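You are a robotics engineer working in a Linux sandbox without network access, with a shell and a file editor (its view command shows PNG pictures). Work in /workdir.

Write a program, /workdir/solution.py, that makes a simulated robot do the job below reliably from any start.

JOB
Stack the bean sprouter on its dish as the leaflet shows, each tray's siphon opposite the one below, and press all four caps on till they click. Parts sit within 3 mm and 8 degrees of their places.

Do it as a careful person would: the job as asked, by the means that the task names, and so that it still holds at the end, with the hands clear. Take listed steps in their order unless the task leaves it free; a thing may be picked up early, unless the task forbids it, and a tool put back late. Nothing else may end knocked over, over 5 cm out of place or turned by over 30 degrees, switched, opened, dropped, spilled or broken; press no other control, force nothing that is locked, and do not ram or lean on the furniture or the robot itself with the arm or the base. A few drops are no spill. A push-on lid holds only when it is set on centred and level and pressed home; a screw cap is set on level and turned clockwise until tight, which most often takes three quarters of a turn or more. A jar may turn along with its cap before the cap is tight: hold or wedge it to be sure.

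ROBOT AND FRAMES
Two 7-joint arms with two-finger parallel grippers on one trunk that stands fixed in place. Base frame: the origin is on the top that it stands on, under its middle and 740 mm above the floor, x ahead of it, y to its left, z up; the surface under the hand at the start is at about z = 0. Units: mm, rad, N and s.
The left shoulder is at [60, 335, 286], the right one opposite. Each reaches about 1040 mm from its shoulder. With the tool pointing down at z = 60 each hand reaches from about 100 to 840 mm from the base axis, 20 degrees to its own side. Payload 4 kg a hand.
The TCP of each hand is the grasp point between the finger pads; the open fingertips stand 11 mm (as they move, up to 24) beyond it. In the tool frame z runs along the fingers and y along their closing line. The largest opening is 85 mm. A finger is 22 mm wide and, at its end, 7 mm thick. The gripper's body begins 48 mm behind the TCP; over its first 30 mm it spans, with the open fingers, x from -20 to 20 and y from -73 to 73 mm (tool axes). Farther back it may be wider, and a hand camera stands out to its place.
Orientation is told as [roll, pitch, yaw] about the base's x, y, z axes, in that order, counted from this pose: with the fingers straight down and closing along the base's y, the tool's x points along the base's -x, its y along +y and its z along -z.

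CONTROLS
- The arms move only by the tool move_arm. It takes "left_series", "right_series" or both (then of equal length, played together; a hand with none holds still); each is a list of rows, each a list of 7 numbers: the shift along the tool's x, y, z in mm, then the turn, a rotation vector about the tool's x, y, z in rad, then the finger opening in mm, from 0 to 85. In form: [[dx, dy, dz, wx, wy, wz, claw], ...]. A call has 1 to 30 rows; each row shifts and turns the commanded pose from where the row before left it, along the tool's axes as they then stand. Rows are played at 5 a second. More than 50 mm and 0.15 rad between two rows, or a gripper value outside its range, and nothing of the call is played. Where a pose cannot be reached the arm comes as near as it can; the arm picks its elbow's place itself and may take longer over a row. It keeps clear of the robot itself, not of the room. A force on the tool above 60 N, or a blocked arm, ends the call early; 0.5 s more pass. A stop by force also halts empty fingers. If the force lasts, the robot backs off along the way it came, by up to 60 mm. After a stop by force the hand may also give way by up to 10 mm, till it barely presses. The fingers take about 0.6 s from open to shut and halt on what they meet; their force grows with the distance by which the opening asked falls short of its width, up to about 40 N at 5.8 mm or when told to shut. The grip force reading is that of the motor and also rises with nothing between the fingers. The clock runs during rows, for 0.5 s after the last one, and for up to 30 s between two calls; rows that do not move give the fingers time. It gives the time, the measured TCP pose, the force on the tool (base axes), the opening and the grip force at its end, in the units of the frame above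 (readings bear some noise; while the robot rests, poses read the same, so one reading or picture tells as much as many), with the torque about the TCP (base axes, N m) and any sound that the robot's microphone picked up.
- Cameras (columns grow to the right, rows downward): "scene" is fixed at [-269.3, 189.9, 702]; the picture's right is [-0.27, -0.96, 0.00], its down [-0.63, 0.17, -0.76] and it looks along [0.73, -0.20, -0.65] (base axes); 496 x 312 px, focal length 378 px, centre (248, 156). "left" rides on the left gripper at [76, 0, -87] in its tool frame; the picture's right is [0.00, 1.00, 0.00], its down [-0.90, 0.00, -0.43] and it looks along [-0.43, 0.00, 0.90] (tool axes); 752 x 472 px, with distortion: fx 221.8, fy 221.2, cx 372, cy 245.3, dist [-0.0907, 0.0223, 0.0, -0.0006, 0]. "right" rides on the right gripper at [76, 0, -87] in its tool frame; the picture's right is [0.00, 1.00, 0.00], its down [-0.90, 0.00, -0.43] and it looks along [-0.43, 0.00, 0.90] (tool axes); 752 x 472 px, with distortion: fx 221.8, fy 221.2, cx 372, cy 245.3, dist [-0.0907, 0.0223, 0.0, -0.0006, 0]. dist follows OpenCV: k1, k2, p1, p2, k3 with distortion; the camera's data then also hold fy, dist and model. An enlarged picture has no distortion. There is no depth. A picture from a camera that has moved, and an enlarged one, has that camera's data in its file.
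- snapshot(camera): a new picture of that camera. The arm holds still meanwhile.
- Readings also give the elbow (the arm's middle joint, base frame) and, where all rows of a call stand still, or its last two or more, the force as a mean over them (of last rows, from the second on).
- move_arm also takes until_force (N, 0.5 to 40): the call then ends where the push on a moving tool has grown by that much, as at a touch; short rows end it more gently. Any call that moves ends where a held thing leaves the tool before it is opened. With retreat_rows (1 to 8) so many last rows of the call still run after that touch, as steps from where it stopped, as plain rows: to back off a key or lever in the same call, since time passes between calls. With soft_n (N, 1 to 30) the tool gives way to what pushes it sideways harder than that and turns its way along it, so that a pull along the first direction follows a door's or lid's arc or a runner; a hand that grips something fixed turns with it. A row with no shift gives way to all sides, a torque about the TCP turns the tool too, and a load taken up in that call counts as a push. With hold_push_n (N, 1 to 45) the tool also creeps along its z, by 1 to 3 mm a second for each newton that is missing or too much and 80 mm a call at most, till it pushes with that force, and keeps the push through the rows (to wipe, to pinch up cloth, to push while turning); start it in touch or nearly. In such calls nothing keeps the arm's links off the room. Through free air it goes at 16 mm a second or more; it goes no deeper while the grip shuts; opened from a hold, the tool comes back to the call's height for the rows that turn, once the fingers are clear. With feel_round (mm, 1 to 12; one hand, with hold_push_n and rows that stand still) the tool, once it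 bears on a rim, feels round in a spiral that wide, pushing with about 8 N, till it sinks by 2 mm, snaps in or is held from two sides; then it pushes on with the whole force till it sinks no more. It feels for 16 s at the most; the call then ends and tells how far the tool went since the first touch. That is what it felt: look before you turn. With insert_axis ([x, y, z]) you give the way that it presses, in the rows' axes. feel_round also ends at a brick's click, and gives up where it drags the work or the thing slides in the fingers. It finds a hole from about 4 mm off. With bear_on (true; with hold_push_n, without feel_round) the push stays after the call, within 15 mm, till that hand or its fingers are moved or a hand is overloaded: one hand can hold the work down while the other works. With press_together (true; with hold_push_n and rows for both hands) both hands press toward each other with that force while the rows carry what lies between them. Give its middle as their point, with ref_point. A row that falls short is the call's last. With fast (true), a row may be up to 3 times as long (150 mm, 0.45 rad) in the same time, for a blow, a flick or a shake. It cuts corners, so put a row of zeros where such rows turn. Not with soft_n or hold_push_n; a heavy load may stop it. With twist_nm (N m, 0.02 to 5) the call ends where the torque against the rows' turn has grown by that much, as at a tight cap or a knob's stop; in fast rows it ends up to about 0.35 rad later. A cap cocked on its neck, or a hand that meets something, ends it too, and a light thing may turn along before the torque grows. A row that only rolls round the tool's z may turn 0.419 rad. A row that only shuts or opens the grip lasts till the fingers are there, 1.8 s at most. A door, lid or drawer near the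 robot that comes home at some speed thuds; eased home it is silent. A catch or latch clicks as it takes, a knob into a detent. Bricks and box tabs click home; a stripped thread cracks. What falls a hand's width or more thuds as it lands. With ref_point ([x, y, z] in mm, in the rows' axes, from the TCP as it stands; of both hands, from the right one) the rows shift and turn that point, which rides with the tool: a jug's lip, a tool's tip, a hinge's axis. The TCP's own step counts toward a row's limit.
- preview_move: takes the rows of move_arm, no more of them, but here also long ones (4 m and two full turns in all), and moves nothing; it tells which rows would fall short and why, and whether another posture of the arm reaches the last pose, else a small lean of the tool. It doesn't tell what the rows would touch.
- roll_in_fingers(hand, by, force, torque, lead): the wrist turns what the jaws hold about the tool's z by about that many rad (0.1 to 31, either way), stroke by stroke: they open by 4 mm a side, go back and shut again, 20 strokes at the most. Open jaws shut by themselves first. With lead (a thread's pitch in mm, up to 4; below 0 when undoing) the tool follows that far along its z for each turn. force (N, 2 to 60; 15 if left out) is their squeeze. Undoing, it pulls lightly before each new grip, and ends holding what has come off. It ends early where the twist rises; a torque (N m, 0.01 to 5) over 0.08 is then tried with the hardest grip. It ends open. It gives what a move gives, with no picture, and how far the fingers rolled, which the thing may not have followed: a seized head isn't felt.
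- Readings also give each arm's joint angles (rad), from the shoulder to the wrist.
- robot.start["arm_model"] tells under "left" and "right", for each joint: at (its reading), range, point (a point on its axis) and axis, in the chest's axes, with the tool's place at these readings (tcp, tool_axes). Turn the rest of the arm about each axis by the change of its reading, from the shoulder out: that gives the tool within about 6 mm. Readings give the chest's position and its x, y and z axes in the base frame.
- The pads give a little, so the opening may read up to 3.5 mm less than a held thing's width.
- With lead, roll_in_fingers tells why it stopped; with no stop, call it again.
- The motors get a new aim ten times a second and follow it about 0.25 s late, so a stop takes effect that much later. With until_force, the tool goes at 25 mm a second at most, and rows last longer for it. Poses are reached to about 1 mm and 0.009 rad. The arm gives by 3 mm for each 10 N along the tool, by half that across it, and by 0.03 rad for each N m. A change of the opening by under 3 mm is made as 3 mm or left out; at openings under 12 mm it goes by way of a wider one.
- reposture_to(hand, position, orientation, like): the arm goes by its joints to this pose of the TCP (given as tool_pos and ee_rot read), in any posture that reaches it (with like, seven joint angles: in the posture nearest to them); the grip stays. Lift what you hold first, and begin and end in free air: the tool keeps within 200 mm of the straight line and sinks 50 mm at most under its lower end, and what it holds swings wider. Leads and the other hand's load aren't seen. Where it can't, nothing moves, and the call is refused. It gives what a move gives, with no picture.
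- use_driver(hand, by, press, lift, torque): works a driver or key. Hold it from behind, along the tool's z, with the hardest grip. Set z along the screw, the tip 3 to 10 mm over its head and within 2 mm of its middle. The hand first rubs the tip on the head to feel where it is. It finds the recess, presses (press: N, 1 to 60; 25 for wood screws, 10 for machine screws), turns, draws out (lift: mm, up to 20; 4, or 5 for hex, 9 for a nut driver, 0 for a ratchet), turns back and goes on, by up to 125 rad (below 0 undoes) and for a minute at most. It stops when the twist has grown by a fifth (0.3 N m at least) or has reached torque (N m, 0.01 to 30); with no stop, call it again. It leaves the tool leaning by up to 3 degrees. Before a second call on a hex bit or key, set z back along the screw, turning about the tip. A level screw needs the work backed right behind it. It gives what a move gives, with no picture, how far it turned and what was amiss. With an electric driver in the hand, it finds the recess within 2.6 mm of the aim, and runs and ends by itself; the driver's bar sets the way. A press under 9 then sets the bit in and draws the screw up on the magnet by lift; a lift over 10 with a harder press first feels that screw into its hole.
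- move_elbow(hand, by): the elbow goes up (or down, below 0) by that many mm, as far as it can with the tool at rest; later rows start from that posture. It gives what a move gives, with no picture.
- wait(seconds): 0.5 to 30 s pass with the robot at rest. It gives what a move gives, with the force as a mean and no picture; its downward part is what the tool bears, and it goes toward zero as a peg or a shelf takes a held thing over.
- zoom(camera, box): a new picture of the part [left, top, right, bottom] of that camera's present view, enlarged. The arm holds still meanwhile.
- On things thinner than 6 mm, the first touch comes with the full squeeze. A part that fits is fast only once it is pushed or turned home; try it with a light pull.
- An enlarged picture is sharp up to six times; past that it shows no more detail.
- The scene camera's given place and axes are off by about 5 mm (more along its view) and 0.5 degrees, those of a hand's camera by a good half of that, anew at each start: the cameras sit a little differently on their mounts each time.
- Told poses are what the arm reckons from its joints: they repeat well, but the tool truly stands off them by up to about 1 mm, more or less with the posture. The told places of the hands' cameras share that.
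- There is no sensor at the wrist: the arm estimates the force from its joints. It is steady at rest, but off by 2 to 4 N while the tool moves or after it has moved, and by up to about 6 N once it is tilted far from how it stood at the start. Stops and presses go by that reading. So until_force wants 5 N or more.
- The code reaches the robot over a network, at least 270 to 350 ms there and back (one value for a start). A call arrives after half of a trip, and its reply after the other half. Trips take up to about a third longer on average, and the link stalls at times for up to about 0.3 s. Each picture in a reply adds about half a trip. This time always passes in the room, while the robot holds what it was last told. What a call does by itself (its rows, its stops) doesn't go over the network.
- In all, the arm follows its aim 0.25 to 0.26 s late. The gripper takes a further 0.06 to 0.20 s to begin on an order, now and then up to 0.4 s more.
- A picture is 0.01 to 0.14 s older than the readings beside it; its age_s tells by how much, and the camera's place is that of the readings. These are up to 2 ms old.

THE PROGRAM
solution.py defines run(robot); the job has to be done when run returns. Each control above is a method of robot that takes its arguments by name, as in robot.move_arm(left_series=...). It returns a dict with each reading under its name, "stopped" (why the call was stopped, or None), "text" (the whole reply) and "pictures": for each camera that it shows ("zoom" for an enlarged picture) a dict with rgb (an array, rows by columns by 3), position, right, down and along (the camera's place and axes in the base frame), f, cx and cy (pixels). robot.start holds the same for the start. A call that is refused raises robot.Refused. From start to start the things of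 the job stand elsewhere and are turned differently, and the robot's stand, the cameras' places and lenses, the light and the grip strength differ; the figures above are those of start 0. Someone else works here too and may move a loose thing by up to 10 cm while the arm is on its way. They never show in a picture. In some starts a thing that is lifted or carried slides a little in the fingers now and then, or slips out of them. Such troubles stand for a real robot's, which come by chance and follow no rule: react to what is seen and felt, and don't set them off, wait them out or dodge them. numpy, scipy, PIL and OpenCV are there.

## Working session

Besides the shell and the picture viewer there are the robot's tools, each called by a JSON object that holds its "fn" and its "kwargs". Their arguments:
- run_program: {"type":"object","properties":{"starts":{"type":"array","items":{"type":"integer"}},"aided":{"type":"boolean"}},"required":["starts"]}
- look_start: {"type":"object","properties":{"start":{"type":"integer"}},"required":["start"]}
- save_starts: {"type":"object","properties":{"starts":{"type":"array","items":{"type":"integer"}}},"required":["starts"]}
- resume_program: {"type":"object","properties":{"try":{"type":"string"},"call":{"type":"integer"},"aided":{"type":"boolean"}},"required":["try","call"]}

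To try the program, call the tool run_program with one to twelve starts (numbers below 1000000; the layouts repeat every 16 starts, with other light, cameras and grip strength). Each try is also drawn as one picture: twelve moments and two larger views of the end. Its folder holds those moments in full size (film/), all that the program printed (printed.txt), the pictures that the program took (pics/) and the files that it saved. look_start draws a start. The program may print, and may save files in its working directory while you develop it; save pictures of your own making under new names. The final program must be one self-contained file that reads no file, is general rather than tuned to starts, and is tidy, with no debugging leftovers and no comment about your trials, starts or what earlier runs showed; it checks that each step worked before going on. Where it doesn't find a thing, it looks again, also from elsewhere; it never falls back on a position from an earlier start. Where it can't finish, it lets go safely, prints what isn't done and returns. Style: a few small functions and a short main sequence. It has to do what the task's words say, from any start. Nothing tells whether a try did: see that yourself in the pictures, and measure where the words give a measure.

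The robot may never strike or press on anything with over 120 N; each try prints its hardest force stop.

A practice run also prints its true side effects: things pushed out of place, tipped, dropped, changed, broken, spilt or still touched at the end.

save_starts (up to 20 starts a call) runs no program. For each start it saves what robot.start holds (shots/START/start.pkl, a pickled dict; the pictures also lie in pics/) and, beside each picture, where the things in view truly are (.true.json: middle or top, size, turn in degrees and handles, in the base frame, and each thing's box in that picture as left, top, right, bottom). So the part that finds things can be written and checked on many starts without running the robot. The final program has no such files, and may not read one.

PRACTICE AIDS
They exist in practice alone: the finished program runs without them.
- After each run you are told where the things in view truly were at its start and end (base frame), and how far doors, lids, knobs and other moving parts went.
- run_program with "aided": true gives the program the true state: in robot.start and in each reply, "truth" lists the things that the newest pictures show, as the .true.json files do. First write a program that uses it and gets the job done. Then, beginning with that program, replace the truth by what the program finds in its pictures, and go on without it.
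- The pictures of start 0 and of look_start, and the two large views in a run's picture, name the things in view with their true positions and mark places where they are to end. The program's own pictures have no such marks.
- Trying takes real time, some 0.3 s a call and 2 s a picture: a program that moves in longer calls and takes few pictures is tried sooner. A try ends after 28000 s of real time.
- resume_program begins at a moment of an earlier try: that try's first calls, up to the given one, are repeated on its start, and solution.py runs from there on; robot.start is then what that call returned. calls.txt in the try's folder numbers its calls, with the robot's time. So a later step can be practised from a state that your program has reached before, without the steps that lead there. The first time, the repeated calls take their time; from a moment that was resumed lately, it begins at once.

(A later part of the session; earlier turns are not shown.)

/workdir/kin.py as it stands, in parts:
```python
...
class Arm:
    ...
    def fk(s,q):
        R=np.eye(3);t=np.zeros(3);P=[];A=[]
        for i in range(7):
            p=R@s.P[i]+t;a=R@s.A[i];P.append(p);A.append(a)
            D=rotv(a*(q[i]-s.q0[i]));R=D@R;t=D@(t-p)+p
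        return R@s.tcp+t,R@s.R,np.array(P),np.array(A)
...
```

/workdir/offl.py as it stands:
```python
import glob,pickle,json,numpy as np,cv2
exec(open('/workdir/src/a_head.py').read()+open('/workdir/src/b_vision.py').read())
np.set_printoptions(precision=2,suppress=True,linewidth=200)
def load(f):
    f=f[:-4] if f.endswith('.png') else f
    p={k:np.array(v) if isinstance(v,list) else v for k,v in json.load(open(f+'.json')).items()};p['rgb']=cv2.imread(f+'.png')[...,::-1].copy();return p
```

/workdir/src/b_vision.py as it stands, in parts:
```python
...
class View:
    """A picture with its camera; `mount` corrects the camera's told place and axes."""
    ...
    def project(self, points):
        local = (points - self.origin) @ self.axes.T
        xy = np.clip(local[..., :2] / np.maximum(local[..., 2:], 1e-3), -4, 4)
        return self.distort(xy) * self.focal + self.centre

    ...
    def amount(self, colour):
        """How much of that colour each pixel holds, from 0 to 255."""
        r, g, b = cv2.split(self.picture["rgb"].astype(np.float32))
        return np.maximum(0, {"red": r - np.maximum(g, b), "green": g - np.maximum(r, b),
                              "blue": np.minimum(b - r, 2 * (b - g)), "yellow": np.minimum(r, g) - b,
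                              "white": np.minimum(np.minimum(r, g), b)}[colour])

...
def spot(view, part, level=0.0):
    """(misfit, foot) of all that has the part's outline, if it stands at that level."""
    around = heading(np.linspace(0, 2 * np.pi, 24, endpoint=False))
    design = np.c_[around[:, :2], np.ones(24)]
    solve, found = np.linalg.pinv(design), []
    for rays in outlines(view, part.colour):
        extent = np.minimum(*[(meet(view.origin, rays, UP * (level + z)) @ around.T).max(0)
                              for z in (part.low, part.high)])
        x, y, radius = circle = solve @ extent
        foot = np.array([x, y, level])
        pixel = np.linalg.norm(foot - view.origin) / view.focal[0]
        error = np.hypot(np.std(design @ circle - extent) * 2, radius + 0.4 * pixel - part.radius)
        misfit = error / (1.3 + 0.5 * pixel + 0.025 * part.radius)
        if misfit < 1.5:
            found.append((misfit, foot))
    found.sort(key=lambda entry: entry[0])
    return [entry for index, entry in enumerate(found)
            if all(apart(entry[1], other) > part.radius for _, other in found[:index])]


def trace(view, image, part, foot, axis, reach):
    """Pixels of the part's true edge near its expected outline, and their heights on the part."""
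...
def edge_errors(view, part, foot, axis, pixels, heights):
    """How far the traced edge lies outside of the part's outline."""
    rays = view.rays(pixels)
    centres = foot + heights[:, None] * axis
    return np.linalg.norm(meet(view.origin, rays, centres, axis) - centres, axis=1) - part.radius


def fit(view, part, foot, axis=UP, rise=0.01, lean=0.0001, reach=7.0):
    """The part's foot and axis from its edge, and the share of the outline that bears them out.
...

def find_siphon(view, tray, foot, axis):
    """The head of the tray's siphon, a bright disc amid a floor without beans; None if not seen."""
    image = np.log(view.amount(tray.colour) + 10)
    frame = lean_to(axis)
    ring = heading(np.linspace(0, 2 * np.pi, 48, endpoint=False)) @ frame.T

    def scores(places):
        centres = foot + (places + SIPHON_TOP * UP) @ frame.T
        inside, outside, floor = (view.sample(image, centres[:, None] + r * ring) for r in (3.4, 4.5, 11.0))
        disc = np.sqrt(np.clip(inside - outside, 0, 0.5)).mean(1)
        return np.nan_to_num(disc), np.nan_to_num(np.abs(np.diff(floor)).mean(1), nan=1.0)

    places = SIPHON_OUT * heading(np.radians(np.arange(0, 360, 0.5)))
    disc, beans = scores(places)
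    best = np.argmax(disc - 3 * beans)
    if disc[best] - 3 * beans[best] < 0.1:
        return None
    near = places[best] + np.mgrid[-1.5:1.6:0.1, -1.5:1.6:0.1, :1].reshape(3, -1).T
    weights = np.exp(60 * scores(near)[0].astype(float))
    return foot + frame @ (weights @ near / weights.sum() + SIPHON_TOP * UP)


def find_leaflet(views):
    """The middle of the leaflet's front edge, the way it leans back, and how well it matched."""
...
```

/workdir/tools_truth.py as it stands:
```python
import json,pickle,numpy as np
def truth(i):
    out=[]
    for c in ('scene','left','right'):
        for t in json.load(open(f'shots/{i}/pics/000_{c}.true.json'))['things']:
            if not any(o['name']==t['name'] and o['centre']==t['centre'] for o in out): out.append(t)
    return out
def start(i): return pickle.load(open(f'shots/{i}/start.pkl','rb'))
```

View /workdir/pics/m.png

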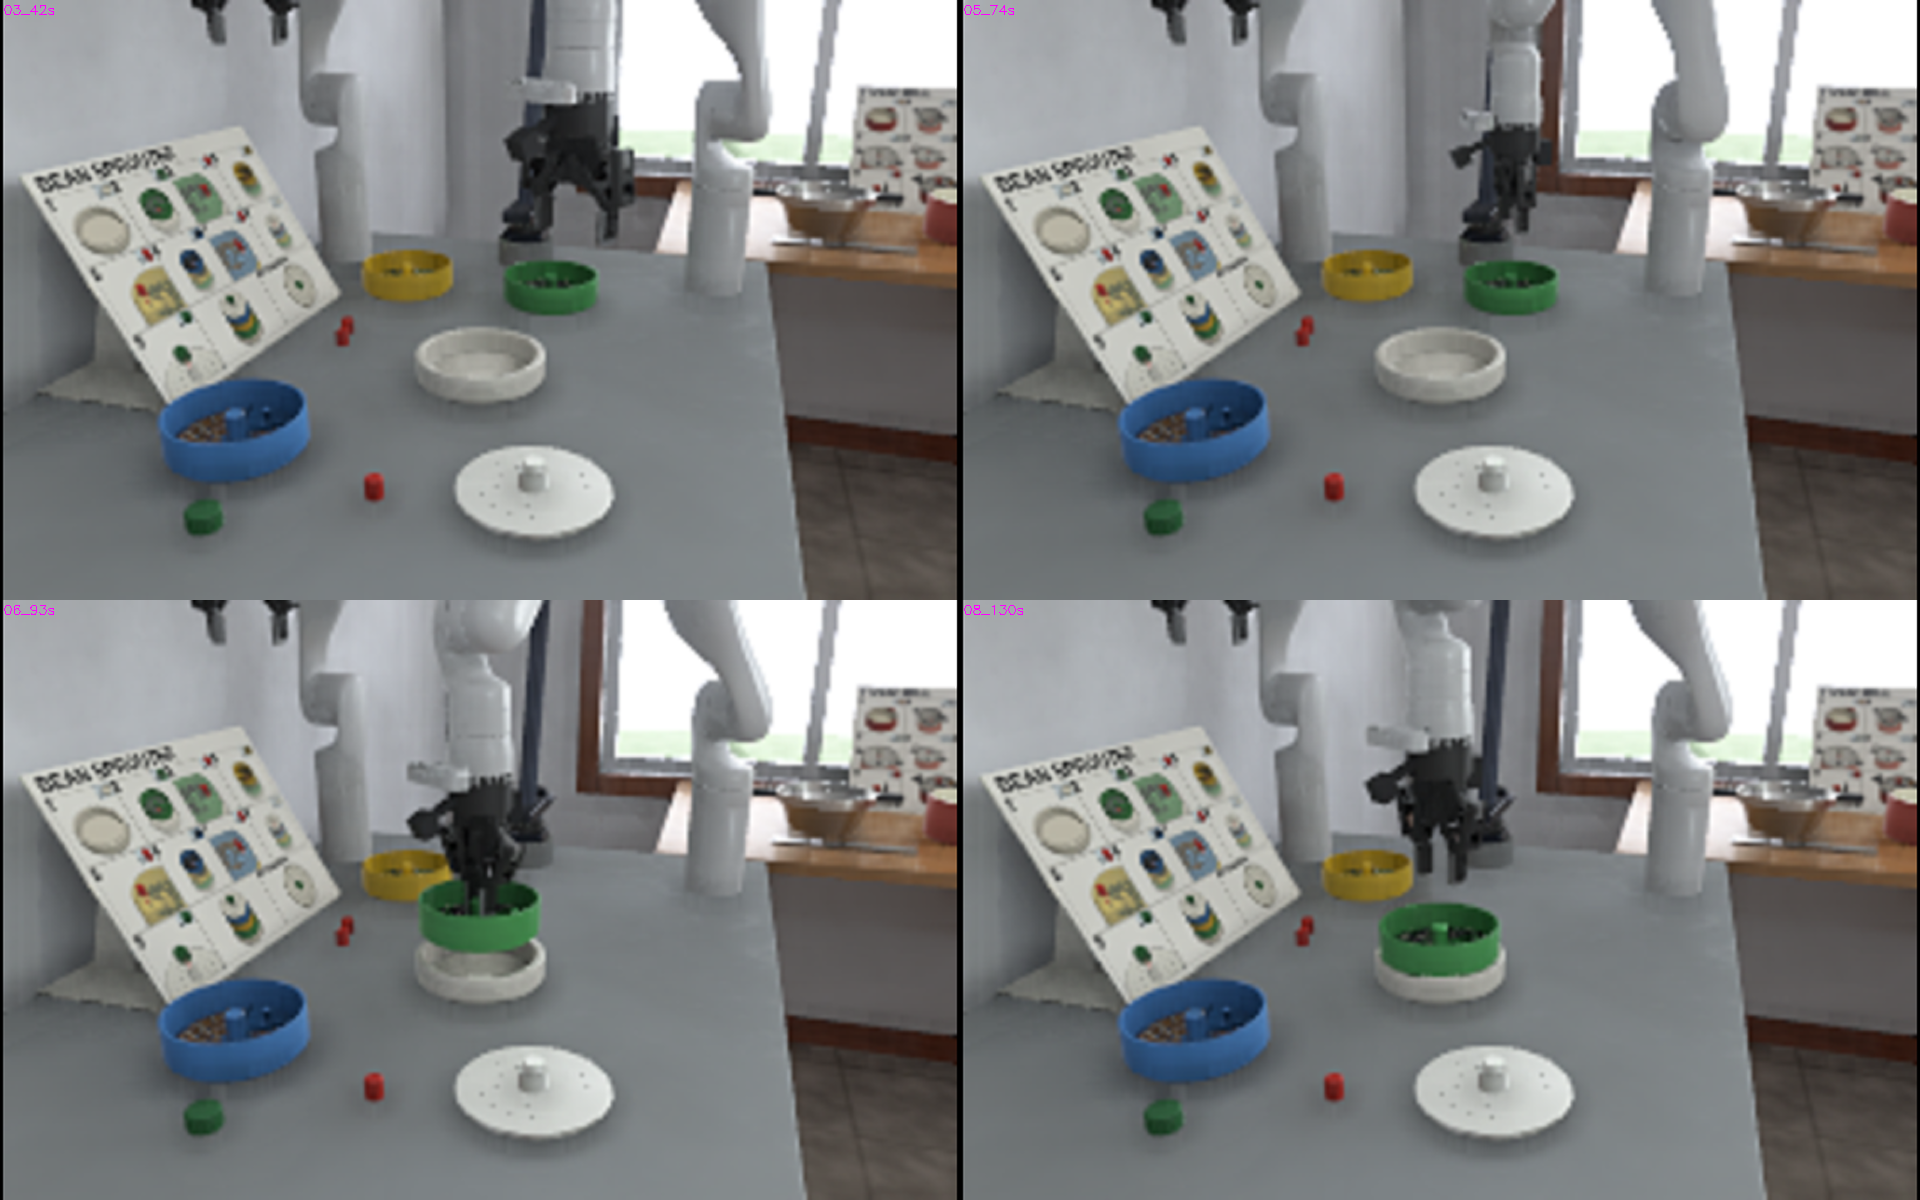

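```bash
cd /workdir; python3 - <<'E'
from kin import *
from tools_truth import *
np.set_printoptions(precision=2,suppress=True,linewidth=200)
for i in (0,5):
  s=start(i)
  for h in('left','right'):
    a=Arm(s,h)
    for q in ([0,0.5,0,1.3,0,np.pi-1.8,0],[0.3,0.5,0,1.3,0,np.pi-1.8,0.5]):
        p,R,P,A=a.fk(np.array(q));print(h,p,R[:,0],R[:,2],P[[0,1,3,5]].ravel())
E
sed -n 1,12p runs/008_start2/calls.txt | cut -c1-250; cat runs/009_start2/printed.txt | head -12 | cut -c1-400
```

```text
left [567.95 328.72 274.29] [1. 0. 0.] [ 0. -0. -1.] [ 60.1  330.1  157.6   60.13 335.5  285.9  261.81 335.45 655.22 567.89 328.94 583.79]
left [544.85 178.72 274.29] [ 0.7  -0.72  0.  ] [ 0. -0. -1.] [ 60.1  330.1  157.6   61.73 335.25 285.9  254.38 275.6  655.22 544.86 178.93 583.79]
right [ 567.84 -328.69  274.17] [ 1. -0. -0.] [-0. -0. -1.] [  60.1  -329.9   157.6    60.1  -335.3   285.9   261.84 -335.29  655.13  567.96 -328.78  583.67]
right [ 544.83 -178.7   274.17] [ 0.7   0.72 -0.  ] [-0. -0. -1.] [  60.1  -329.9   157.6    61.69 -335.06  285.9   254.42 -275.44  655.13  544.94 -178.75  583.67]
left [567.84 328.68 274.2 ] [ 1.  0. -0.] [-0.  0. -1.] [ 60.   330.   157.5   60.06 335.38 285.8  261.71 335.4  655.03 567.87 328.88 583.7 ]
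left [544.76 178.67 274.2 ] [ 0.7  -0.72 -0.  ] [-0.  0. -1.] [ 60.   330.   157.5   61.65 335.13 285.8  254.29 275.55 655.03 544.85 178.85 583.7 ]
right [ 567.88 -328.75  274.21] [1. 0. 0.] [ 0. -0. -1.] [  60.   -330.    157.5    59.99 -335.4   285.8   261.68 -335.45  655.13  567.89 -328.86  583.71]
right [ 544.82 -178.71  274.21] [0.7  0.72 0.  ] [ 0. -0. -1.] [  60.   -330.    157.5    61.59 -335.16  285.8   254.29 -275.61  655.13  544.87 -178.82  583.71]
1 8.6 s reposture_to
2 12.5 s reposture_to
3 12.8 s zoom
4 14.8 s reposture_to
5 15.1 s zoom
6 20.6 s reposture_to
7 20.9 s zoom
8 26.1 s reposture_to
9 26.4 s zoom
10 31.8 s reposture_to
11 32.1 s zoom
12 34.1 s reposture_to
5 [478.7, 105.1, 84.3] [-0.1, 0.3, 4.6] 162.1 None [] ['stopped', 'text', 't', "left joints allow a turn about the tool's z of", 'truth', 'pictures'] t: 162.1 [[404.0, -160.0, 11.0], [478.0, 104.0, 63.0], [771.0, 45.0, 11.0]]
10 [478.7, 105.1, 84.3] [-1.7, 1.3, 10.5] 164.6 None [] ['stopped', 'text', 't', "left joints allow a turn about the tool's z of", 'truth', 'pictures'] t: 164.6 [[404.0, -160.0, 11.0], [478.0, 104.0, 63.0], [771.0, 45.0, 11.0]]
15 [479.6, 104.3, 83.4] [-2.2, 1.0, 15.0] 167.4 None [] ['stopped', 'text', 't', "left joints allow a turn about the tool's z of", 'truth', 'pictures'] t: 167.4 [[404.0, -160.0, 11.0], [479.0, 104.0, 62.0], [771.0, 45.0, 11.0]]
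20 [479.0, 104.9, 72.2] [-4.8, 3.6, 20.5] 169.8 None [] ['stopped', 'text', 't', "left joints allow a turn about the tool's z of", 'truth', 'pictures'] t: 169.8 [[404.0, -160.0, 11.0], [478.0, 104.0, 51.0], [771.0, 45.0, 11.0]]
25 [479.0, 104.9, 72.2] [-6.0, 4.3, 24.5] 172.2 None [] ['stopped', 'text', 't', "left joints allow a turn about the tool's z of", 'truth', 'pictures'] t: 172.2 [[404.0, -160.0, 11.0], [478.0, 104.0, 51.0], [771.0, 45.0, 11.0]]
30 [479.4, 104.1, 67.7] [-6.4, 3.9, 28.7] 175.1 None ['heard: snap'] ['stopped', 'text', 't', "left joints allow a turn about the tool's z of", 'heard', 'truth', 'pictures'] t: 175.1 [[404.0, -160.0, 11.0], [478.0, 104.0, 51.0], [771.0, 45.0, 11.0]]
35 [479.8, 103.6, 64.1] [-6.4, 5.1, 35.3] 177.6 None [] ['stopped', 'text', 't', "left joints allow a turn about the tool's z of", 'truth', 'pictures'] t: 177.6 [[404.0, -160.0, 11.0], [478.0, 104.0, 51.0], [771.0, 45.0, 11.0]]
40 [479.9, 103.6, 64.1] [-7.5, 5.9, 39.1] 180.0 None [] ['stopped', 'text', 't', "left joints allow a turn about the tool's z of", 'truth', 'pictures'] t: 180.0 [[404.0, -160.0, 11.0], [478.0, 104.0, 51.0], [771.0, 45.0, 11.0]]
45 [479.9, 103.6, 64.1] [-9.0, 6.8, 45.0] 182.4 None [] ['stopped', 'text', 't', "left joints allow a turn about the tool's z of", 'truth', 'pictures'] t: 182.4 [[404.0, -160.0, 11.0], [478.0, 104.0, 51.0], [771.0, 45.0, 11.0]]
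[479.9, 103.6, 64.1] [-7.8, 6.1, 40.8]
[479.9, 103.6, 64.1] [-6.2, 5.1, 35.0] []
[479.9, 103.6, 64.1] [-4.5, 4.2, 29.0] []
```

```bash
cd /workdir; cat > src/a_head.py <<'E'
"""Assemble the bean sprouter: dish, three trays with siphon caps, lid and vent cap.

Lengths are in mm and angles in rad, in the robot's base frame unless told otherwise.
A pose is a 4 x 4 matrix.
"""
from collections import namedtuple

import cv2
import numpy as np
from numpy.linalg import inv, norm
from scipy.ndimage import gaussian_filter1d
from scipy.optimize import least_squares
from scipy.spatial.transform import Rotation

UP = np.array([0.0, 0.0, 1.0])
ALL_ROUND = np.radians(np.arange(0, 360, 15))

# A part's outline is a cylinder of `radius` from `low` to `high` above its foot; `top` is its
# whole height. The fingers close on `width`, with their tips `tips` above its foot.
Part = namedtuple("Part", "name colour radius low high top width tips")
DISH = Part("dish", "white", 79.0, 2.0, 35.7, 36.0, None, None)
GREEN, YELLOW, BLUE = TRAYS = [Part(f"{colour} tray", colour, 73.0, 6.6, 44.8, 45.0, 20.0, 22.0)
                               for colour in ("green", "yellow", "blue")]
LID = Part("lid", "white", 73.0, 7.0, 9.0, 38.0, 28.0, 14.0)
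SIPHON_CAP = Part("siphon cap", "red", 9.0, 0.4, 19.6, 21.0, 18.0, 6.5)
VENT_CAP = Part("vent cap", "green", 16.0, 0.4, 16.8, 18.0, 32.0, 4.5)
CAPS = [SIPHON_CAP, VENT_CAP]
LEAFLET_ORDER = [GREEN, SIPHON_CAP, YELLOW, SIPHON_CAP, BLUE, SIPHON_CAP, LID, VENT_CAP]

SKIRT = 6.6            # how deep a tray or the lid nests in the part below
TRAY_FLOOR = 10.7      # where a siphon cap's foot ends up, above the tray's foot
SIPHON_OUT = 45.0      # the siphon's distance from the tray's axis
SIPHON_TOP = 24.0      # the height of the edge of its head
LID_SHOULDER = 28.0    # where the vent cap's foot ends up, above the lid's foot

# The leaflet leans back from its front edge; its coloured drawings, as (across, height).
LEAFLET_HALF, LEAFLET_TOP, LEAFLET_DEPTH, LEAFLET_LEAN = 212.0, 267.0, 195.0, 0.535
LEAFLET_SPOTS = {
    "green": [(-50, 200), (45, 178), (15, 172), (-155, 42), (-27, 15), (126, 37), (-114, 74)],
    "yellow": [(150, 205), (-150, 92), (-120, 128), (-27, 27)],
    "blue": [(-50, 128), (52, 95), (25, 138), (-27, 42)],
    "red": [(50, 198), (50, 121), (-152, 121), (90, 231), (90, 154), (-112, 154)],
    "white": [(u, z) for u in (-190, -88, 112, 192) for z in (25, 105, 185)] + [(45, 30), (90, 255)],
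}


class Trouble(Exception):
    """A step did not work out as it should."""


# ---------------------------------------------------------------- geometry

def turn(vector):
    return cv2.Rodrigues(np.asarray(vector, float))[0]


def heading(angle):
    """Level unit vectors at these angles."""
    return np.stack([np.cos(angle), np.sin(angle), np.zeros_like(angle)], -1)


def bearing(vector):
    return np.arctan2(vector[1], vector[0])


def wrap(angle):
    return (angle + np.pi) % (2 * np.pi) - np.pi


def apart(a, b):
    """Level distance."""
    return norm((a - b)[..., :2], axis=-1)


def lean_to(axis):
    """The shortest turn that takes the vertical to `axis`."""
    normal = np.cross(UP, axis)
    return turn(normal / (norm(normal) + 1e-12) * np.arccos(np.clip(axis[2], -1, 1)))


def frame(origin, axes=np.eye(3)):
    pose = np.eye(4)
    pose[:3, :3], pose[:3, 3] = axes, origin
    return pose


def carried(pose, points):
    """Points given in the pose's own frame, in the frame that the pose is given in."""
    return points @ pose[:3, :3].T + pose[:3, 3]


def raised(pose, height):
    return frame(UP * height) @ pose


def backed(pose, distance):
    """A tool pose drawn back along the fingers."""
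    return pose @ frame(-UP * distance)


E
python3 - <<'E'
s=open('/workdir/src/b_vision.py').read().replace('np.linalg.norm','norm')
new='''def fit_mount(pictures, part, foot):
    """The camera's mount from several pictures of one part's rim, and the error that remains."""
    edges = []
    for picture in pictures:
        view = View(picture)
        seen = fit(view, part, foot, rise=4.0, lean=0.02, reach=12.0)[:2]
        pixels, heights = trace(view, view.amount(part.colour), part, *seen, 1.5)
        edges.append((pixels[heights == part.high], heights[heights == part.high]))
    if min(len(heights) for _, heights in edges) < 25:
        return np.zeros(6), np.inf

    def errors(x):
        return [edge_errors(View(picture, x[:6]), part, foot + [*x[6:], 0], UP, *edge)
                for picture, edge in zip(pictures, edges)]

    x = least_squares(lambda x: np.concatenate([*errors(x), 0.05 * x[:6]]), np.zeros(8),
                      loss="soft_l1", f_scale=0.2).x
    return x[:6], max(np.median(np.abs(each)) for each in errors(x))


def find_siphon('''
s=s.replace('def find_siphon(',new,1).replace('beans[best] < 0.1','beans[best] < 0.2')
open('/workdir/src/b_vision.py','w').write(s+'\n\n')
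E
cat > src/c_arm.py <<'E'
# ---------------------------------------------------------------- the arms

SHOULDER = np.array([60.0, 330.0, 286.0])
UPPER_ARM, FOREARM, HAND = LINKS = np.array([420.8, 314.3, 309.5])
FINGERS = 24.3         # how far the nearly shut fingertips stand beyond the TCP
WIDE_OPEN = 85.0
HOVER = 85.0           # how far back from a grasp the hand stands to look
TOUCH = 8.0            # N

# Balls that cover the hand: x, y, z in the tool frame, and radius. The fingers' are by the pads.
HAND_BALLS = np.array([(0, 0, -63, 24), (0, 50, -63, 24), (0, -50, -63, 24), (0, 25, -88, 28),
                       (0, -25, -88, 28), (0, 0, -118, 40), (0, 0, -160, 44), (0, 0, -210, 48),
                       (0, 0, -260, 48), (70, 0, -100, 28), (50, 25, -165, 24), (50, -25, -165, 24)], float)
FINGER_BALLS = np.array([(0, 4, 14, 12), (0, 7, -6, 13), (0, 14, -30, 18)], float)


def tool_axes(facing, tilt=0.0):
    """Tool axes with the camera towards `facing` and the fingers leaning that way by `tilt`."""
    return turn(UP * facing) @ np.diag([1.0, -1.0, -1.0]) @ turn([0, tilt, 0])


class Arm:
    """One arm with its hand and camera. It is kept in an upright plane, the elbow up.

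    A posture is (swing, shoulder, elbow, wrist, roll).
    """

    def __init__(self, robot, name):
        self.robot, self.name, self.side = robot, name, 1 if name == "left" else -1
        self.shoulder = SHOULDER * [1, self.side, 1]
        self.reading, self.gap, self.mount = robot.start, WIDE_OPEN, np.zeros(6)
        self.lens, self.lens_pose = View(robot.start["pictures"][name]), self.pose
        self.rest = frame([450, 320 * self.side, 640], tool_axes(0.0, np.pi / 4))
        self.load, self.hold, self.clicked = None, None, False

    def read(self, key):
        return np.array(self.reading[f"{self.name}_{key}"])

    @property
    def pose(self):
        turned = Rotation.from_euler("xyz", self.read("ee_rot")).as_matrix()
        return frame(self.read("tool_pos"), turned @ tool_axes(np.pi))

    def is_at(self, pose, within=5.0):
        difference = self.pose - pose
        return norm(difference[:3, 3]) < within and norm(difference[:3, :3]) < 0.1

    def holds(self, part):
        return -4.0 < self.read("finger_gap") - part.width < 2.5

    def posture(self, pose):
        wrist = backed(pose, HAND)[:3, 3] - self.shoulder
        elbow = np.arccos(np.clip((wrist @ wrist - UPPER_ARM ** 2 - FOREARM ** 2)
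                                  / (2 * UPPER_ARM * FOREARM), -1, 1))
        shoulder = (np.arctan2(norm(wrist[:2]), wrist[2])
                    - np.arctan2(FOREARM * np.sin(elbow), UPPER_ARM + FOREARM * np.cos(elbow)))
        axes = turn(-UP * bearing(wrist)) @ pose[:3, :3]
        pitch = np.arctan2(axes[0, 2], axes[2, 2]) % (2 * np.pi)
        return np.array([bearing(wrist), shoulder, elbow, pitch - shoulder - elbow,
                         np.arctan2(axes[1, 0], -axes[1, 1])])

    def reaches(self, pose):
        swing, _, elbow, wrist, roll = np.abs(self.posture(pose))
        return swing < 2.3 and 0.4 < elbow < 2.42 and wrist < 1.95 and roll < 2.6

    def chain(self, posture):
        """The places of the elbow and the wrist in that posture, and the tool's pose."""
        pitches = np.cumsum(posture[1:4])[:, None]
        links = (np.sin(pitches) * heading(posture[0]) + np.cos(pitches) * UP) * LINKS[:, None]
        elbow, wrist, tool = self.shoulder + np.cumsum(links, 0)
        axes = tool_axes(posture[0], np.pi - pitches[2, 0]) @ turn(-UP * posture[4])
        return elbow, wrist, frame(tool, axes)

    def balls(self, posture, gap):
        """Balls (x, y, z, radius) that cover the arm and what it holds, in that posture."""
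        elbow, wrist, pose = self.chain(posture)
        links = np.r_[np.linspace(self.shoulder, elbow, 7)[3:], np.linspace(elbow, wrist, 6)[1:]]
        finger = FINGER_BALLS + [0, gap / 2, 0, 0]
        hand = np.r_[HAND_BALLS, finger, finger * [1, -1, 1, 1]]
        if self.load:
            hand = np.r_[hand, part_balls(self.load.part, self.hold)]
        return np.r_[np.c_[links, np.full(len(links), 56.0)], np.c_[carried(pose, hand[:, :3]), hand[:, 3]]]

    def call(self, control, **arguments):
        try:
            return getattr(self.robot, control)(**arguments)
        except self.robot.Refused as refusal:
            raise Trouble(f"the {self.name} arm refused {control}: {refusal}") from None

    def act(self, control, **arguments):
        """Run a moving control; True if it was stopped early."""
        self.reading = self.call(control, **arguments)
        self.clicked |= any(sound in str(self.reading.get("heard")) for sound in ("snap", "click"))
        if self.load and not self.holds(self.load.part):
            part, self.load = self.load.part, None
            raise Trouble(f"the {part.name} slipped out of the fingers")
        return bool(self.reading["stopped"])

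    def swing(self, pose):
        """Go to the pose by the joints."""
        swing, shoulder, elbow, wrist, roll = self.posture(pose)
        angles = Rotation.from_matrix(pose[:3, :3] @ tool_axes(np.pi).T).as_euler("xyz")
        self.act("reposture_to", hand=self.name, position=pose[:3, 3].tolist(), orientation=angles.tolist(),
                 like=[-self.side * swing, shoulder, 0.0, elbow, 0.0, wrist, -self.side * roll])
        if not self.is_at(pose):
            raise Trouble(f"the {self.name} arm was held up on its way")

    def slide(self, pose, step=15.0, **options):
        """Go to the pose in a straight line; True if it was stopped early."""
        way = inv(self.pose) @ pose
        spin = Rotation.from_matrix(way[:3, :3]).as_rotvec()
        count = int(np.clip(np.ceil(max(norm(way[:3, 3]) / step, norm(spin) / 0.05)), 1, 30))
        rows = [[*way[:3, 3] @ turn(spin * k / count) / count, *spin / count] for k in range(count)]
        return self.play(rows, **options)

    def play(self, rows, **options):
        series = [[*map(float, row), self.gap] for row in rows]
        return self.act("move_arm", **{f"{self.name}_series": series}, **options)

    def grip(self, gap):
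        self.gap = float(gap)
        self.play(np.zeros((2, 6)))

    def snapshot(self):
        return View(self.call("snapshot", camera=self.name)["pictures"][self.name], self.mount)

    def zoom(self, item):
        """An enlarged picture of the item."""
        ring = heading(ALL_ROUND) * (item.part.radius + 16)
        points = carried(self.lens_pose @ inv(self.pose) @ item.pose, np.r_[ring, ring + UP * item.part.top])
        pixels = np.clip(self.lens.project(points), 0, self.lens.size).astype(int)
        box = [*pixels.min(0).tolist(), *pixels.max(0).tolist()]
        return View(self.call("zoom", camera=self.name, box=box)["pictures"]["zoom"], self.mount)


E
cat > src/d_room.py <<'E'
# ---------------------------------------------------------------- the table and what is on it

# The robot's own stands, as upright cylinders (x, y, radius, top), and its camera pole as balls.
STANDS = np.array([(-12, 0, 53, 52), (23, 0, 28, 106), (-30, 0, 34, 106), (-95, 0, 40, 106),
                   (60, 330, 56, 340), (60, -330, 56, 340)], float)
POLE = np.linspace((-10, 0, 100, 26), (-190, 0, 700, 30), 24)


class Item:
    """A part and its pose: the origin at its foot, z along its axis, x towards a tray's siphon."""

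    def __init__(self, part, foot):
        self.part, self.pose, self.siphon = part, frame(foot), None

    @property
    def foot(self):
        return self.pose[:3, 3]

    @property
    def axis(self):
        return self.pose[:3, 2]

    @property
    def yaw(self):
        return bearing(self.pose[:3, 0])


def part_balls(part, pose):
    if part in CAPS:
        return np.r_[carried(pose, UP * part.top / 2), part.radius + 4][None]
    centres = np.r_[heading(ALL_ROUND[::2]) * (part.radius - 22), [[0, 0, 0]]] + UP * 23
    return np.c_[carried(pose, centres), np.full(len(centres), 25.0)]


class Room:
    """What is known of the room: the leaflet, the wall behind it, the loose parts and the stack."""

    def __init__(self):
        self.leaflet, self.wall = None, None
        self.loose, self.stack = [], []

    def place_leaflet(self, views):
        front, angle, score = find_leaflet(views)
        if score > 0.25:
            self.leaflet = frame(front, turn(UP * angle))
            normal = heading(np.round(angle / (np.pi / 2)) * np.pi / 2)
            rear = carried(self.leaflet, np.array([LEAFLET_DEPTH, 0, 0]))
            self.wall = normal, max(rear @ normal, 410.0)

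    def gaps(self, points, without=()):
        """How far each point is from the nearest thing but the table and the arms."""
        cylinders = np.array([*STANDS, *[(*item.foot[:2], item.part.radius, item.foot[2] + item.part.top)
                                         for item in self.loose + self.stack if item not in without]])
        beside, above = apart(points[:, None], cylinders[:, :3]) - cylinders[:, 2], points[:, 2:] - cylinders[:, 3]
        outside = np.hypot(np.maximum(beside, 0), np.maximum(above, 0))
        gaps = [(outside + np.minimum(np.maximum(beside, above), 0)).min(1),
                (norm(points[:, None] - POLE[:, :3], axis=-1) - POLE[:, 3]).min(1)]
        if self.leaflet is not None:
            back, across, height = carried(inv(self.leaflet), points).T
            front = (height * LEAFLET_LEAN - back) / np.hypot(1, LEAFLET_LEAN)
            gaps.append(np.max([front, np.abs(across) - LEAFLET_HALF, height - LEAFLET_TOP,
                                back - LEAFLET_DEPTH], 0) - 15)
            gaps.append(self.wall[1] - points @ self.wall[0])
        return np.min(gaps, 0)

    def clearance(self, balls, without=()):
        return (self.gaps(balls[:, :3], without) - balls[:, 3]).min()

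    def sightings(self, views, part, level=0.0, without=()):
        """(weight, foot) of the places where the views show such a part, the surest first."""
        found = [(misfit, foot) for view in views for misfit, foot in spot(view, part, level)
                 if -90 < foot[0] < 1100 and abs(foot[1]) < 620
                 and self.gaps(np.linspace(foot + UP * part.top, view.origin, 40), without).min() > -8]
        places = []
        for misfit, foot in sorted(found, key=lambda entry: entry[0]):
            place = next((place for place in places if apart(place[1], foot) < 20), None)
            if place:
                place[0] += 1.5 - misfit
            else:
                places.append([1.5 - misfit, foot])
        return sorted(places, key=lambda place: -place[0])

    def take_stock(self, views, parts):
        """Find the stack and these loose parts anew; True if all of them are well seen."""
        before, self.loose, weights = self.loose, [], []
        top = self.stack[-1] if self.stack else Item(DISH, np.zeros(3))
        for weight, foot in self.sightings(views, top.part, top.foot[2], self.stack)[:1]:
            self.stack = self.stack or [top]
            self.shift_stack(foot)
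            weights.append(weight)
        for part in sorted(dict.fromkeys(parts), key=lambda part: -part.radius):
            places = self.sightings(views, part)
            if self.stack and part not in CAPS:
                places += [place for place in self.sightings(views, part, self.seat(part)[2], self.stack)
                           if apart(place[1], top.foot) < 60]
            for weight, foot in sorted(places, key=lambda place: -place[0])[:parts.count(part)]:
                self.loose.append(Item(part, foot))
                weights.append(weight)
        return len(weights) > len(parts) and min(weights) > 0.9

    def notice(self, view, wanted):
        """Follow the wanted item, and whatever has plainly been moved, to where the view shows it."""
        for item in self.loose + self.stack[-1:]:
            others = [other.foot for other in self.loose if other is not item and other.part is item.part]
            places = [(apart(foot, item.foot), weight, foot)
                      for weight, foot in self.sightings([view], item.part, item.foot[2], [item, *self.stack])
                      if all(apart(foot, other) > 15 for other in others)]
            distance, weight, foot = min(places, key=lambda place: place[0], default=(np.inf, 0, None))
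            if distance < 130 and (item is wanted and distance > 3 or distance > 20 and weight > 0.9):
                if item in self.stack:
                    self.shift_stack(foot)
                else:
                    item.pose[:3, 3] = foot

    def shift_stack(self, foot):
        for item in self.stack:
            item.pose[:2, 3] = foot[:2]

    def seat(self, part):
        """Where the part's foot belongs on the stack."""
        top = self.stack[-1]
        if part is SIPHON_CAP:
            return carried(top.pose, top.siphon * [1, 1, 0]) + UP * TRAY_FLOOR
        return top.foot + UP * (LID_SHOULDER if part is VENT_CAP else top.part.top - SKIRT)


E
cat > src/e_job.py <<'E'
# ---------------------------------------------------------------- the job

TILTS = np.radians([-28, -20, -12, 0, 12, 24, 34, 42, 49, 55])
TABLE_SPOTS = np.mgrid[150:800:30, -330:331:30, :1].reshape(3, -1).T.astype(float)

# Where a hand goes to look over the table: x, y to its own side, z, and the camera's side.
LOOKOUTS = [(400, 270, 400, 0.0), (430, 200, 400, np.pi / 2), (430, 200, 400, -np.pi / 2),
            (620, 150, 330, 1.9), (300, 120, 330, 1.0), (450, 420, 300, 0.0)]

# From where a hand looks at the dish to gauge its camera: the dish in the tool frame, and the roll.
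GAUGE_VIEWS = [((0, 0, 90), -1.9), ((0, 0, 90), 0.0), ((0, 0, 90), 1.9),
               ((0, 110, 170), 0.8), ((-100, -60, 170), -0.8)]


def grasp_pose(item, facing, tilt):
    """The tool's pose with the ends of the pads on the item's axis, no lower than its `tips`."""
    height = item.part.tips + 10 * np.cos(tilt) + 11 * abs(np.sin(tilt))
    upright = frame(item.foot, lean_to(item.axis))
    return backed(upright @ frame(UP * height, tool_axes(facing, tilt)), FINGERS - 10)


class Job:
    def __init__(self, robot):
        self.arms = [Arm(robot, name) for name in ("left", "right")]
        self.room, self.todo = Room(), list(LEAFLET_ORDER)

    def other(self, arm):
        return self.arms[arm is self.arms[0]]

    # ---- getting about

    def clearance(self, arm, posture, gap, without=(), floor=-30.0):
        """How far the arm in that posture is from everything, the other arm at rest included."""
        balls, other = arm.balls(posture, gap), self.other(arm).resting
        between = norm(balls[:, None, :3] - other[:, :3], axis=-1) - balls[:, 3:] - other[:, 3]
        return min(self.room.clearance(balls, without), between.min() - 15,
                   (balls[:, 2] - balls[:, 3]).min() - floor)

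    def rate(self, arm, poses, gap, without=()):
        """How good these poses are for the arm; -inf if one is out of reach or touches something."""
        if not all(arm.reaches(pose) for pose in poses):
            return -np.inf
        postures = [arm.posture(pose) for pose in poses]
        clearance = min(self.clearance(arm, posture, gap, without) for posture in postures)
        effort = (2 * abs(postures[0][2] - 1.5) + abs(postures[0][4])
                  + 1.5 * np.abs(postures[0] - arm.posture(arm.pose)).sum())
        return min(clearance, 20) - effort if clearance > 3 else -np.inf

    def routes(self, arm, goal):
        """Lists of poses that lead to the goal, the lowest and plainest first."""
        here = arm.pose
        for height in (0, 160, 210, 260, 320, 380, 440):
            ends = [raised(pose, height - pose[2, 3]) for pose in (here, goal) if pose[2, 3] < height - 10]
            if all(arm.reaches(pose) for pose in ends):
                yield ends + [goal]
                first = int(here[2, 3] < height - 10)
                for inward in (0.0, 0.5):
                    swing = -arm.side * inward
                    middle = (arm.posture(here) + arm.posture(goal)) / 2
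                    axes = tool_axes(swing, np.pi - middle[1:4].sum()) @ turn(-UP * middle[4])
                    via = backed(frame(arm.shoulder + heading(swing) * 330, axes), -HAND)
                    via = raised(via, max(height, 160) - via[2, 3])
                    if arm.reaches(via):
                        yield ends[:first] + [via] + ends[first:] + [goal]

    def travel(self, arm, goal):
        """Take the arm to the goal through free air, with the other arm out of the way."""
        if arm.is_at(goal):
            return
        if goal is not arm.rest:
            self.travel(self.other(arm), self.other(arm).rest)
        gap = max(arm.gap, arm.read("finger_gap"))
        best = (2.0, None)
        for route in self.routes(arm, goal):
            postures = [arm.posture(pose) for pose in [arm.pose] + route]
            clearances = [self.clearance(arm, posture, gap, floor=15.0)
                          for leg in zip(postures, postures[1:]) for posture in np.linspace(*leg, 25)]
            spare = min(clearances) - min(clearances[0], clearances[-1], 25) + 20
            best = max(best, (spare, list(zip(postures, postures[1:], route))), key=lambda entry: entry[0])
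            if spare > 17:
                break
        if best[1] is None:
            raise Trouble(f"there is no free way for the {arm.name} arm")
        for start, end, pose in best[1]:
            pieces = int(np.abs(end - start)[:3].max() / 0.8) + 1
            for posture in np.linspace(start, end, pieces + 1)[1:-1]:
                arm.swing(arm.chain(posture)[2])
            arm.swing(pose)

    # ---- looking

    def first_look(self):
        """Lift the hands over everything and turn them about; the views on the way."""
        views = []
        for arm in self.arms:
            arm.slide(raised(arm.pose, 400 - arm.pose[2, 3]), step=30)
        views += [arm.snapshot() for arm in self.arms]
        for arm in sorted(self.arms, key=lambda arm: -abs(arm.pose[1, 3])):
            facing = -arm.side * np.sign(arm.read("joint angles")[6]) * np.pi / 2
            for x, y, facing in ((430, 230, facing), (400, 270, 0.0)):
                arm.swing(frame([x, y * arm.side, 400], tool_axes(facing)))
                views.append(arm.snapshot())
        return views

    def survey(self, views=()):
        """Look over the table from more and more places till all that is needed is well seen."""
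        views = list(views)
        for x, y, z, facing in LOOKOUTS:
            if views and self.room.leaflet is None:
                self.room.place_leaflet(views)
            if views and self.room.take_stock(views, self.todo) and self.room.leaflet is not None:
                return
            for arm in self.arms:
                pose = frame([x, y * arm.side, z], tool_axes(facing * arm.side))
                if self.rate(arm, [pose], WIDE_OPEN) > -np.inf:
                    self.travel(arm, pose)
                    views.append(arm.snapshot())
        self.room.take_stock(views, self.todo)

    def viewpoint(self, arm, item, offsets, facings=ALL_ROUND):
        """The best pose that has the middle of the item's top at one of these tool-frame offsets."""
        top = item.foot + UP * item.part.top
        poses = [frame(top, tool_axes(facing)) @ frame(-np.array(offset)) for offset in offsets for facing in facings]
        rating, pose = max(((self.rate(arm, [pose], arm.gap), pose) for pose in poses), key=lambda entry: entry[0])
        return pose if rating > -np.inf else None

    def gauge(self, arm):
        """Find how the hand's camera truly sits, from views of the stack's rim."""
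        top = self.room.stack[-1]
        for _ in range(3):
            pictures, swing = [], bearing(top.foot - arm.shoulder)
            for offset, roll in GAUGE_VIEWS:
                for rise in (0, 50, 110):
                    pose = self.viewpoint(arm, top, [offset + UP * rise], swing + roll + np.array([0, -0.4, 0.4]))
                    if pose is not None:
                        self.travel(arm, pose)
                        if not pictures:
                            self.room.notice(arm.snapshot(), top)
                        pictures.append(arm.zoom(top).picture)
                        break
            mount, error = fit_mount(pictures, top.part, top.foot) if len(pictures) > 3 else (None, np.inf)
            if error < 0.5:
                arm.mount, arm.gauged = mount, True
                return
        raise Trouble(f"the {arm.name} camera could not be gauged")

    def measure(self, arm, item, rise=0.01, lean=0.0001):
        """Measure the item from where the hand stands."""
        self.room.notice(arm.snapshot(), item)
        view = arm.zoom(item)
        foot, axis, share = fit(view, item.part, item.foot, item.axis, rise, lean)
        if share < 0.4:
            raise Trouble(f"the {item.part.name} is not to be seen where it was")
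        yaw = item.yaw
        if item.part in TRAYS:
            siphon = find_siphon(view, item.part, foot, axis)
            if siphon is not None:
                yaw = bearing((siphon - foot) @ lean_to(axis))
                item.siphon = np.array([norm(((siphon - foot) @ lean_to(axis))[:2]), 0, SIPHON_TOP])
        item.pose = frame(foot, lean_to(axis) @ turn(UP * yaw))
        if item in self.room.stack:
            self.room.shift_stack(foot)

    def measure_hold(self, arm):
        """Measure how the held item sits in the fingers."""
        item = arm.load
        item.pose = arm.pose @ arm.hold
        big = item.part not in CAPS
        foot, axis, share = fit(arm.zoom(item), item.part, item.foot, item.axis, 2.0 if big else 0.3, 0.05 if big else 0.001)
        if share < 0.25:
            raise Trouble(f"the {item.part.name} sits badly in the fingers")
        item.pose = frame(foot, lean_to(axis) @ lean_to(item.axis).T @ item.pose[:3, :3])
        arm.hold = inv(arm.pose) @ item.pose

    # ---- planning

    def grasps(self, arm, item, tilts):
        """(rating, pose) of the ways in which the arm can take the item."""
        ahead = [bearing(item.foot - arm.shoulder)]
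        poses = [grasp_pose(item, facing, tilt) for tilt in tilts for facing in (ahead if tilt else ALL_ROUND)]
        without = [item] + (self.room.stack if item.foot[2] > 10 else [])
        rated = [(self.rate(arm, [backed(pose, HOVER), pose], item.part.width + 18, without)
                  - 8 * norm(pose[:2, 2]), pose) for pose in poses]
        return [entry for entry in rated if entry[0] > -np.inf]

    def placing(self, arm, item, hold):
        """(rating, pose) of the best way for the arm to seat the item when it holds it so."""
        top, seat = self.room.stack[-1], self.room.seat(item.part)
        keyed = item.siphon is not None and top.part in TRAYS
        poses = [frame(seat, turn(UP * yaw)) @ inv(hold) for yaw in ([top.yaw + np.pi] if keyed else ALL_ROUND)]
        if item.part is SIPHON_CAP:
            poses = [pose for pose in poses if abs(pose[:3, 0] @ top.pose[:3, 0]) > 0.9]
        return max(((self.rate(arm, [raised(pose, 40), pose], item.part.width + 12, [item, *self.room.stack]), pose)
                    for pose in poses), key=lambda entry: entry[0])

    def direct_way(self, item):
        """(arm, grasp) to take the item from above and seat it; None if there is no such way."""
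        ways = [(rating, arm, pose) for arm in self.arms for rating, pose in self.grasps(arm, item, [0])]
        for _, arm, pose in sorted(ways, key=lambda way: -way[0]):
            if self.placing(arm, item, inv(pose) @ item.pose)[0] > -np.inf:
                return arm, pose

    def free_spot(self, arm, item, hold):
        """The tool's pose to set the item down nearby, where a hand can take it to the stack."""
        for foot in sorted(TABLE_SPOTS, key=lambda foot: apart(foot, item.foot)):
            trial = Item(item.part, foot)
            if self.room.clearance(part_balls(item.part, trial.pose), [item]) < 30:
                continue
            pose = trial.pose @ inv(hold)
            pose = frame(foot, turn(UP * (bearing(foot - arm.shoulder) - bearing(pose[:3, 1]) - np.pi / 2))) @ inv(hold)
            if (self.rate(arm, [backed(pose, HOVER), raised(pose, 70), pose], item.part.width + 18, [item]) > -np.inf
                    and all(self.direct_way(Item(item.part, foot + shift)) for shift in 25 * heading(ALL_ROUND[::8]))):
                return pose

    def detour(self, item):
        """(arm, grasp) to take the item in any way and set it down nearer."""
        ways = [(rating, arm, pose) for arm in self.arms for rating, pose in self.grasps(arm, item, TILTS)]
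        for _, arm, pose in sorted(ways, key=lambda way: -way[0]):
            if self.free_spot(arm, item, inv(pose) @ item.pose) is not None:
                return arm, pose
        raise Trouble(f"no hand can get at the {item.part.name}")

    # ---- handling

    def take(self, item):
        """Look at the item closely and lift it; (arm, whether it can go straight to the stack)."""
        looked = None
        for _ in range(5):
            direct = self.direct_way(item)
            arm, grasp = direct or self.detour(item)
            if looked is arm and arm.is_at(backed(grasp, HOVER), 20):
                break
            self.travel(arm, backed(grasp, HOVER))
            self.measure(arm, item)
            looked = arm
        else:
            raise Trouble(f"the {item.part.name} keeps moving")
        arm.gap = item.part.width + 18
        arm.slide(backed(grasp, 55))
        if arm.slide(grasp, step=4, until_force=TOUCH):
            raise Trouble(f"the fingers met something on the way to the {item.part.name}")
        arm.grip(0)
        if not arm.holds(item.part):
            raise Trouble(f"the fingers missed the {item.part.name}")
        self.room.loose.remove(item)
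        arm.load, arm.hold = item, inv(arm.pose) @ item.pose
        arm.slide(raised(arm.pose, 70), step=10)
        return arm, bool(direct)

    def lower(self, arm, pose):
        """Lower the tool to the pose till it bears; by how much it stays above it."""
        arm.slide(raised(pose, 22), step=5, until_force=TOUCH)
        arm.slide(raised(pose, -3), step=2, until_force=TOUCH)
        return arm.pose[2, 3] - pose[2, 3]

    def release(self, arm):
        item, arm.load = arm.load, None
        item.pose = arm.pose @ arm.hold
        self.room.loose.append(item)
        arm.grip(item.part.width + 12)

    def withdraw(self, arm):
        arm.slide(backed(arm.pose, 50), step=10)
        arm.gap = WIDE_OPEN
        arm.slide(backed(arm.pose, HOVER - 50))

    def set_down(self, arm):
        """Put the held item on a free spot of the table."""
        item = arm.load
        item.pose = arm.pose @ arm.hold
        pose = self.free_spot(arm, item, arm.hold)
        if pose is None:
            raise Trouble(f"there is no room to set the {item.part.name} down")
        self.travel(arm, raised(pose, 70))
        if self.lower(arm, pose) > 10:
            arm.slide(raised(pose, 70))
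            raise Trouble(f"something lies where the {item.part.name} was to be set down")
        self.release(arm)
        item.pose = frame(item.foot * [1, 1, 0], turn(UP * item.yaw))
        self.withdraw(arm)

    def fetch(self, part):
        """Get such a part into a hand that can seat it."""
        items = [item for item in self.room.loose if item.part is part]
        if not items or not self.room.stack:
            raise Trouble(f"the {part.name if self.room.stack else DISH.name} was not found")
        item = min(items, key=lambda item: apart(item.foot, self.room.stack[-1].foot))
        for _ in range(3):
            arm, direct = self.take(item)
            if direct:
                return arm
            self.set_down(arm)
        raise Trouble(f"the {part.name} could not be brought near")

    def line_up(self, arm):
        """Look at the stack and the held item once more; the tool's pose that seats the item."""
        item, top = arm.load, self.room.stack[-1]
        for last in (False, True):
            rating, pose = self.placing(arm, item, arm.hold)
            if rating == -np.inf:
                raise Trouble(f"the {arm.name} hand cannot seat the {item.part.name}")
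            if last:
                return pose
            if item.part in CAPS:
                self.travel(arm, raised(pose, 60))
            else:
                beside = [(90, 145, 140), (90, -145, 140)]
                view = self.viewpoint(arm, top, beside, [bearing(pose[:3, 0])])
                view = self.viewpoint(arm, top, beside) if view is None else view
                if view is None:
                    raise Trouble("there is no place from which to see the stack")
                self.travel(arm, view)
            self.measure(arm, top)
            self.travel(arm, raised(self.placing(arm, item, arm.hold)[1], 40))
            self.measure_hold(arm)

    def stack_on(self, arm):
        """Set the held tray or lid on the stack and see that it sits right."""
        item, top = arm.load, self.room.stack[-1]
        pose = self.line_up(arm)
        if self.lower(arm, pose) > 4.5:
            arm.slide(raised(pose, 40))
            raise Trouble(f"the {item.part.name} did not go down into the {top.part.name}")
        self.release(arm)
        self.withdraw(arm)
        self.measure(arm, item, rise=3.0, lean=0.05)
        seat = self.room.seat(item.part)
        turned = abs(wrap(item.yaw - top.yaw - np.pi)) if item.part in TRAYS and top.part in TRAYS else 0.0
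        if norm(item.foot - seat) > 2.5 or norm(item.axis[:2]) > 0.025 or turned > np.radians(4):
            raise Trouble(f"the {item.part.name} does not sit right")
        item.pose = frame([*item.foot[:2], seat[2]], turn(UP * item.yaw))
        self.room.loose.remove(item)
        self.room.stack.append(item)

    def press_on(self, arm):
        """Set the held cap on its place and press it till it clicks."""
        item = arm.load
        pose = self.line_up(arm)
        arm.clicked = False
        if self.lower(arm, pose) > 3:
            arm.play(np.zeros((3, 6)), hold_push_n=12, feel_round=4)
            if arm.pose[2, 3] - pose[2, 3] > 3:
                arm.slide(raised(pose, 50))
                raise Trouble(f"the {item.part.name} did not go over its spigot")
        self.release(arm)
        self.room.loose.remove(item)
        if not arm.clicked:
            on_top = frame(self.room.seat(item.part) + UP * (item.part.top + FINGERS), tool_axes(bearing(pose[:3, 0])))
            arm.slide(raised(on_top, 8), step=8)
            arm.grip(0)
            arm.slide(raised(on_top, -3), step=2, until_force=TOUCH)
            for _ in range(12):
                if arm.clicked or arm.read("contact_force")[2] > 48 or arm.pose[2, 3] < on_top[2, 3] - 5:
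                    break
                arm.play([[0, 0, 1.5, 0, 0, 0]] * 2)
        self.withdraw(arm)
        if not arm.clicked:
            raise Trouble(f"the {item.part.name} did not click")

    def add(self, part):
        """Do the leaflet's next step; after a mishap, look over the table and try again."""
        for attempt in range(5):
            try:
                if attempt:
                    self.free_hands()
                    self.survey()
                for arm in self.arms:
                    if self.room.stack and not arm.gauged:
                        self.gauge(arm)
                arm = self.fetch(part)
                self.press_on(arm) if part in CAPS else self.stack_on(arm)
                self.todo.remove(part)
                return
            except Trouble as trouble:
                print(f"Trouble: {trouble}.")
        raise Trouble(f"the {part.name} could not be put on")

    def free_hands(self):
        """Set down what is held and lift the hands clear."""
        for arm in self.arms:
            if arm.load:
                self.set_down(arm)
            elif arm.gap < WIDE_OPEN:
                arm.grip(min(arm.read("finger_gap") + 12, WIDE_OPEN - 1))
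                self.withdraw(arm)


def run(robot):
    job = Job(robot)
    try:
        job.survey(job.first_look())
        for part in LEAFLET_ORDER:
            job.add(part)
        print("The sprouter is stacked and all four caps have clicked.")
    except Trouble as trouble:
        print(f"Giving up: {trouble}. Not put on: {', '.join(part.name for part in job.todo)}.")
    try:
        job.free_hands()
        for arm in job.arms:
            job.travel(arm, arm.rest)
    except Trouble as trouble:
        print(f"The hands could not be put to rest: {trouble}.")
E
python3 - <<'E'
s=open('/workdir/src/c_arm.py').read()
s=s.replace("        self.load, self.hold, self.clicked = None, None, False\n","        self.load, self.hold, self.clicked, self.gauged = None, None, False, False\n        self.resting = self.balls(self.posture(self.rest), WIDE_OPEN)\n")
open('/workdir/src/c_arm.py','w').write(s)
E
cat > build.py <<'E'
import sys,glob
s=''.join(open(f).read().rstrip('\n')+'\n\n\n' for f in sorted(glob.glob('/workdir/src/[a-z]_*.py'))).rstrip('\n')+'\n'
open('/workdir/core.py','w').write(s)
if 'final' in sys.argv: open('/workdir/solution.py','w').write(s)
elif 'dev' in sys.argv: open('/workdir/solution.py','w').write(s+'\n\n'+open('/workdir/harness.py').read())
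E
python3 build.py; wc -l core.py; python3 -c "import core"
```

```text
971 core.py
```

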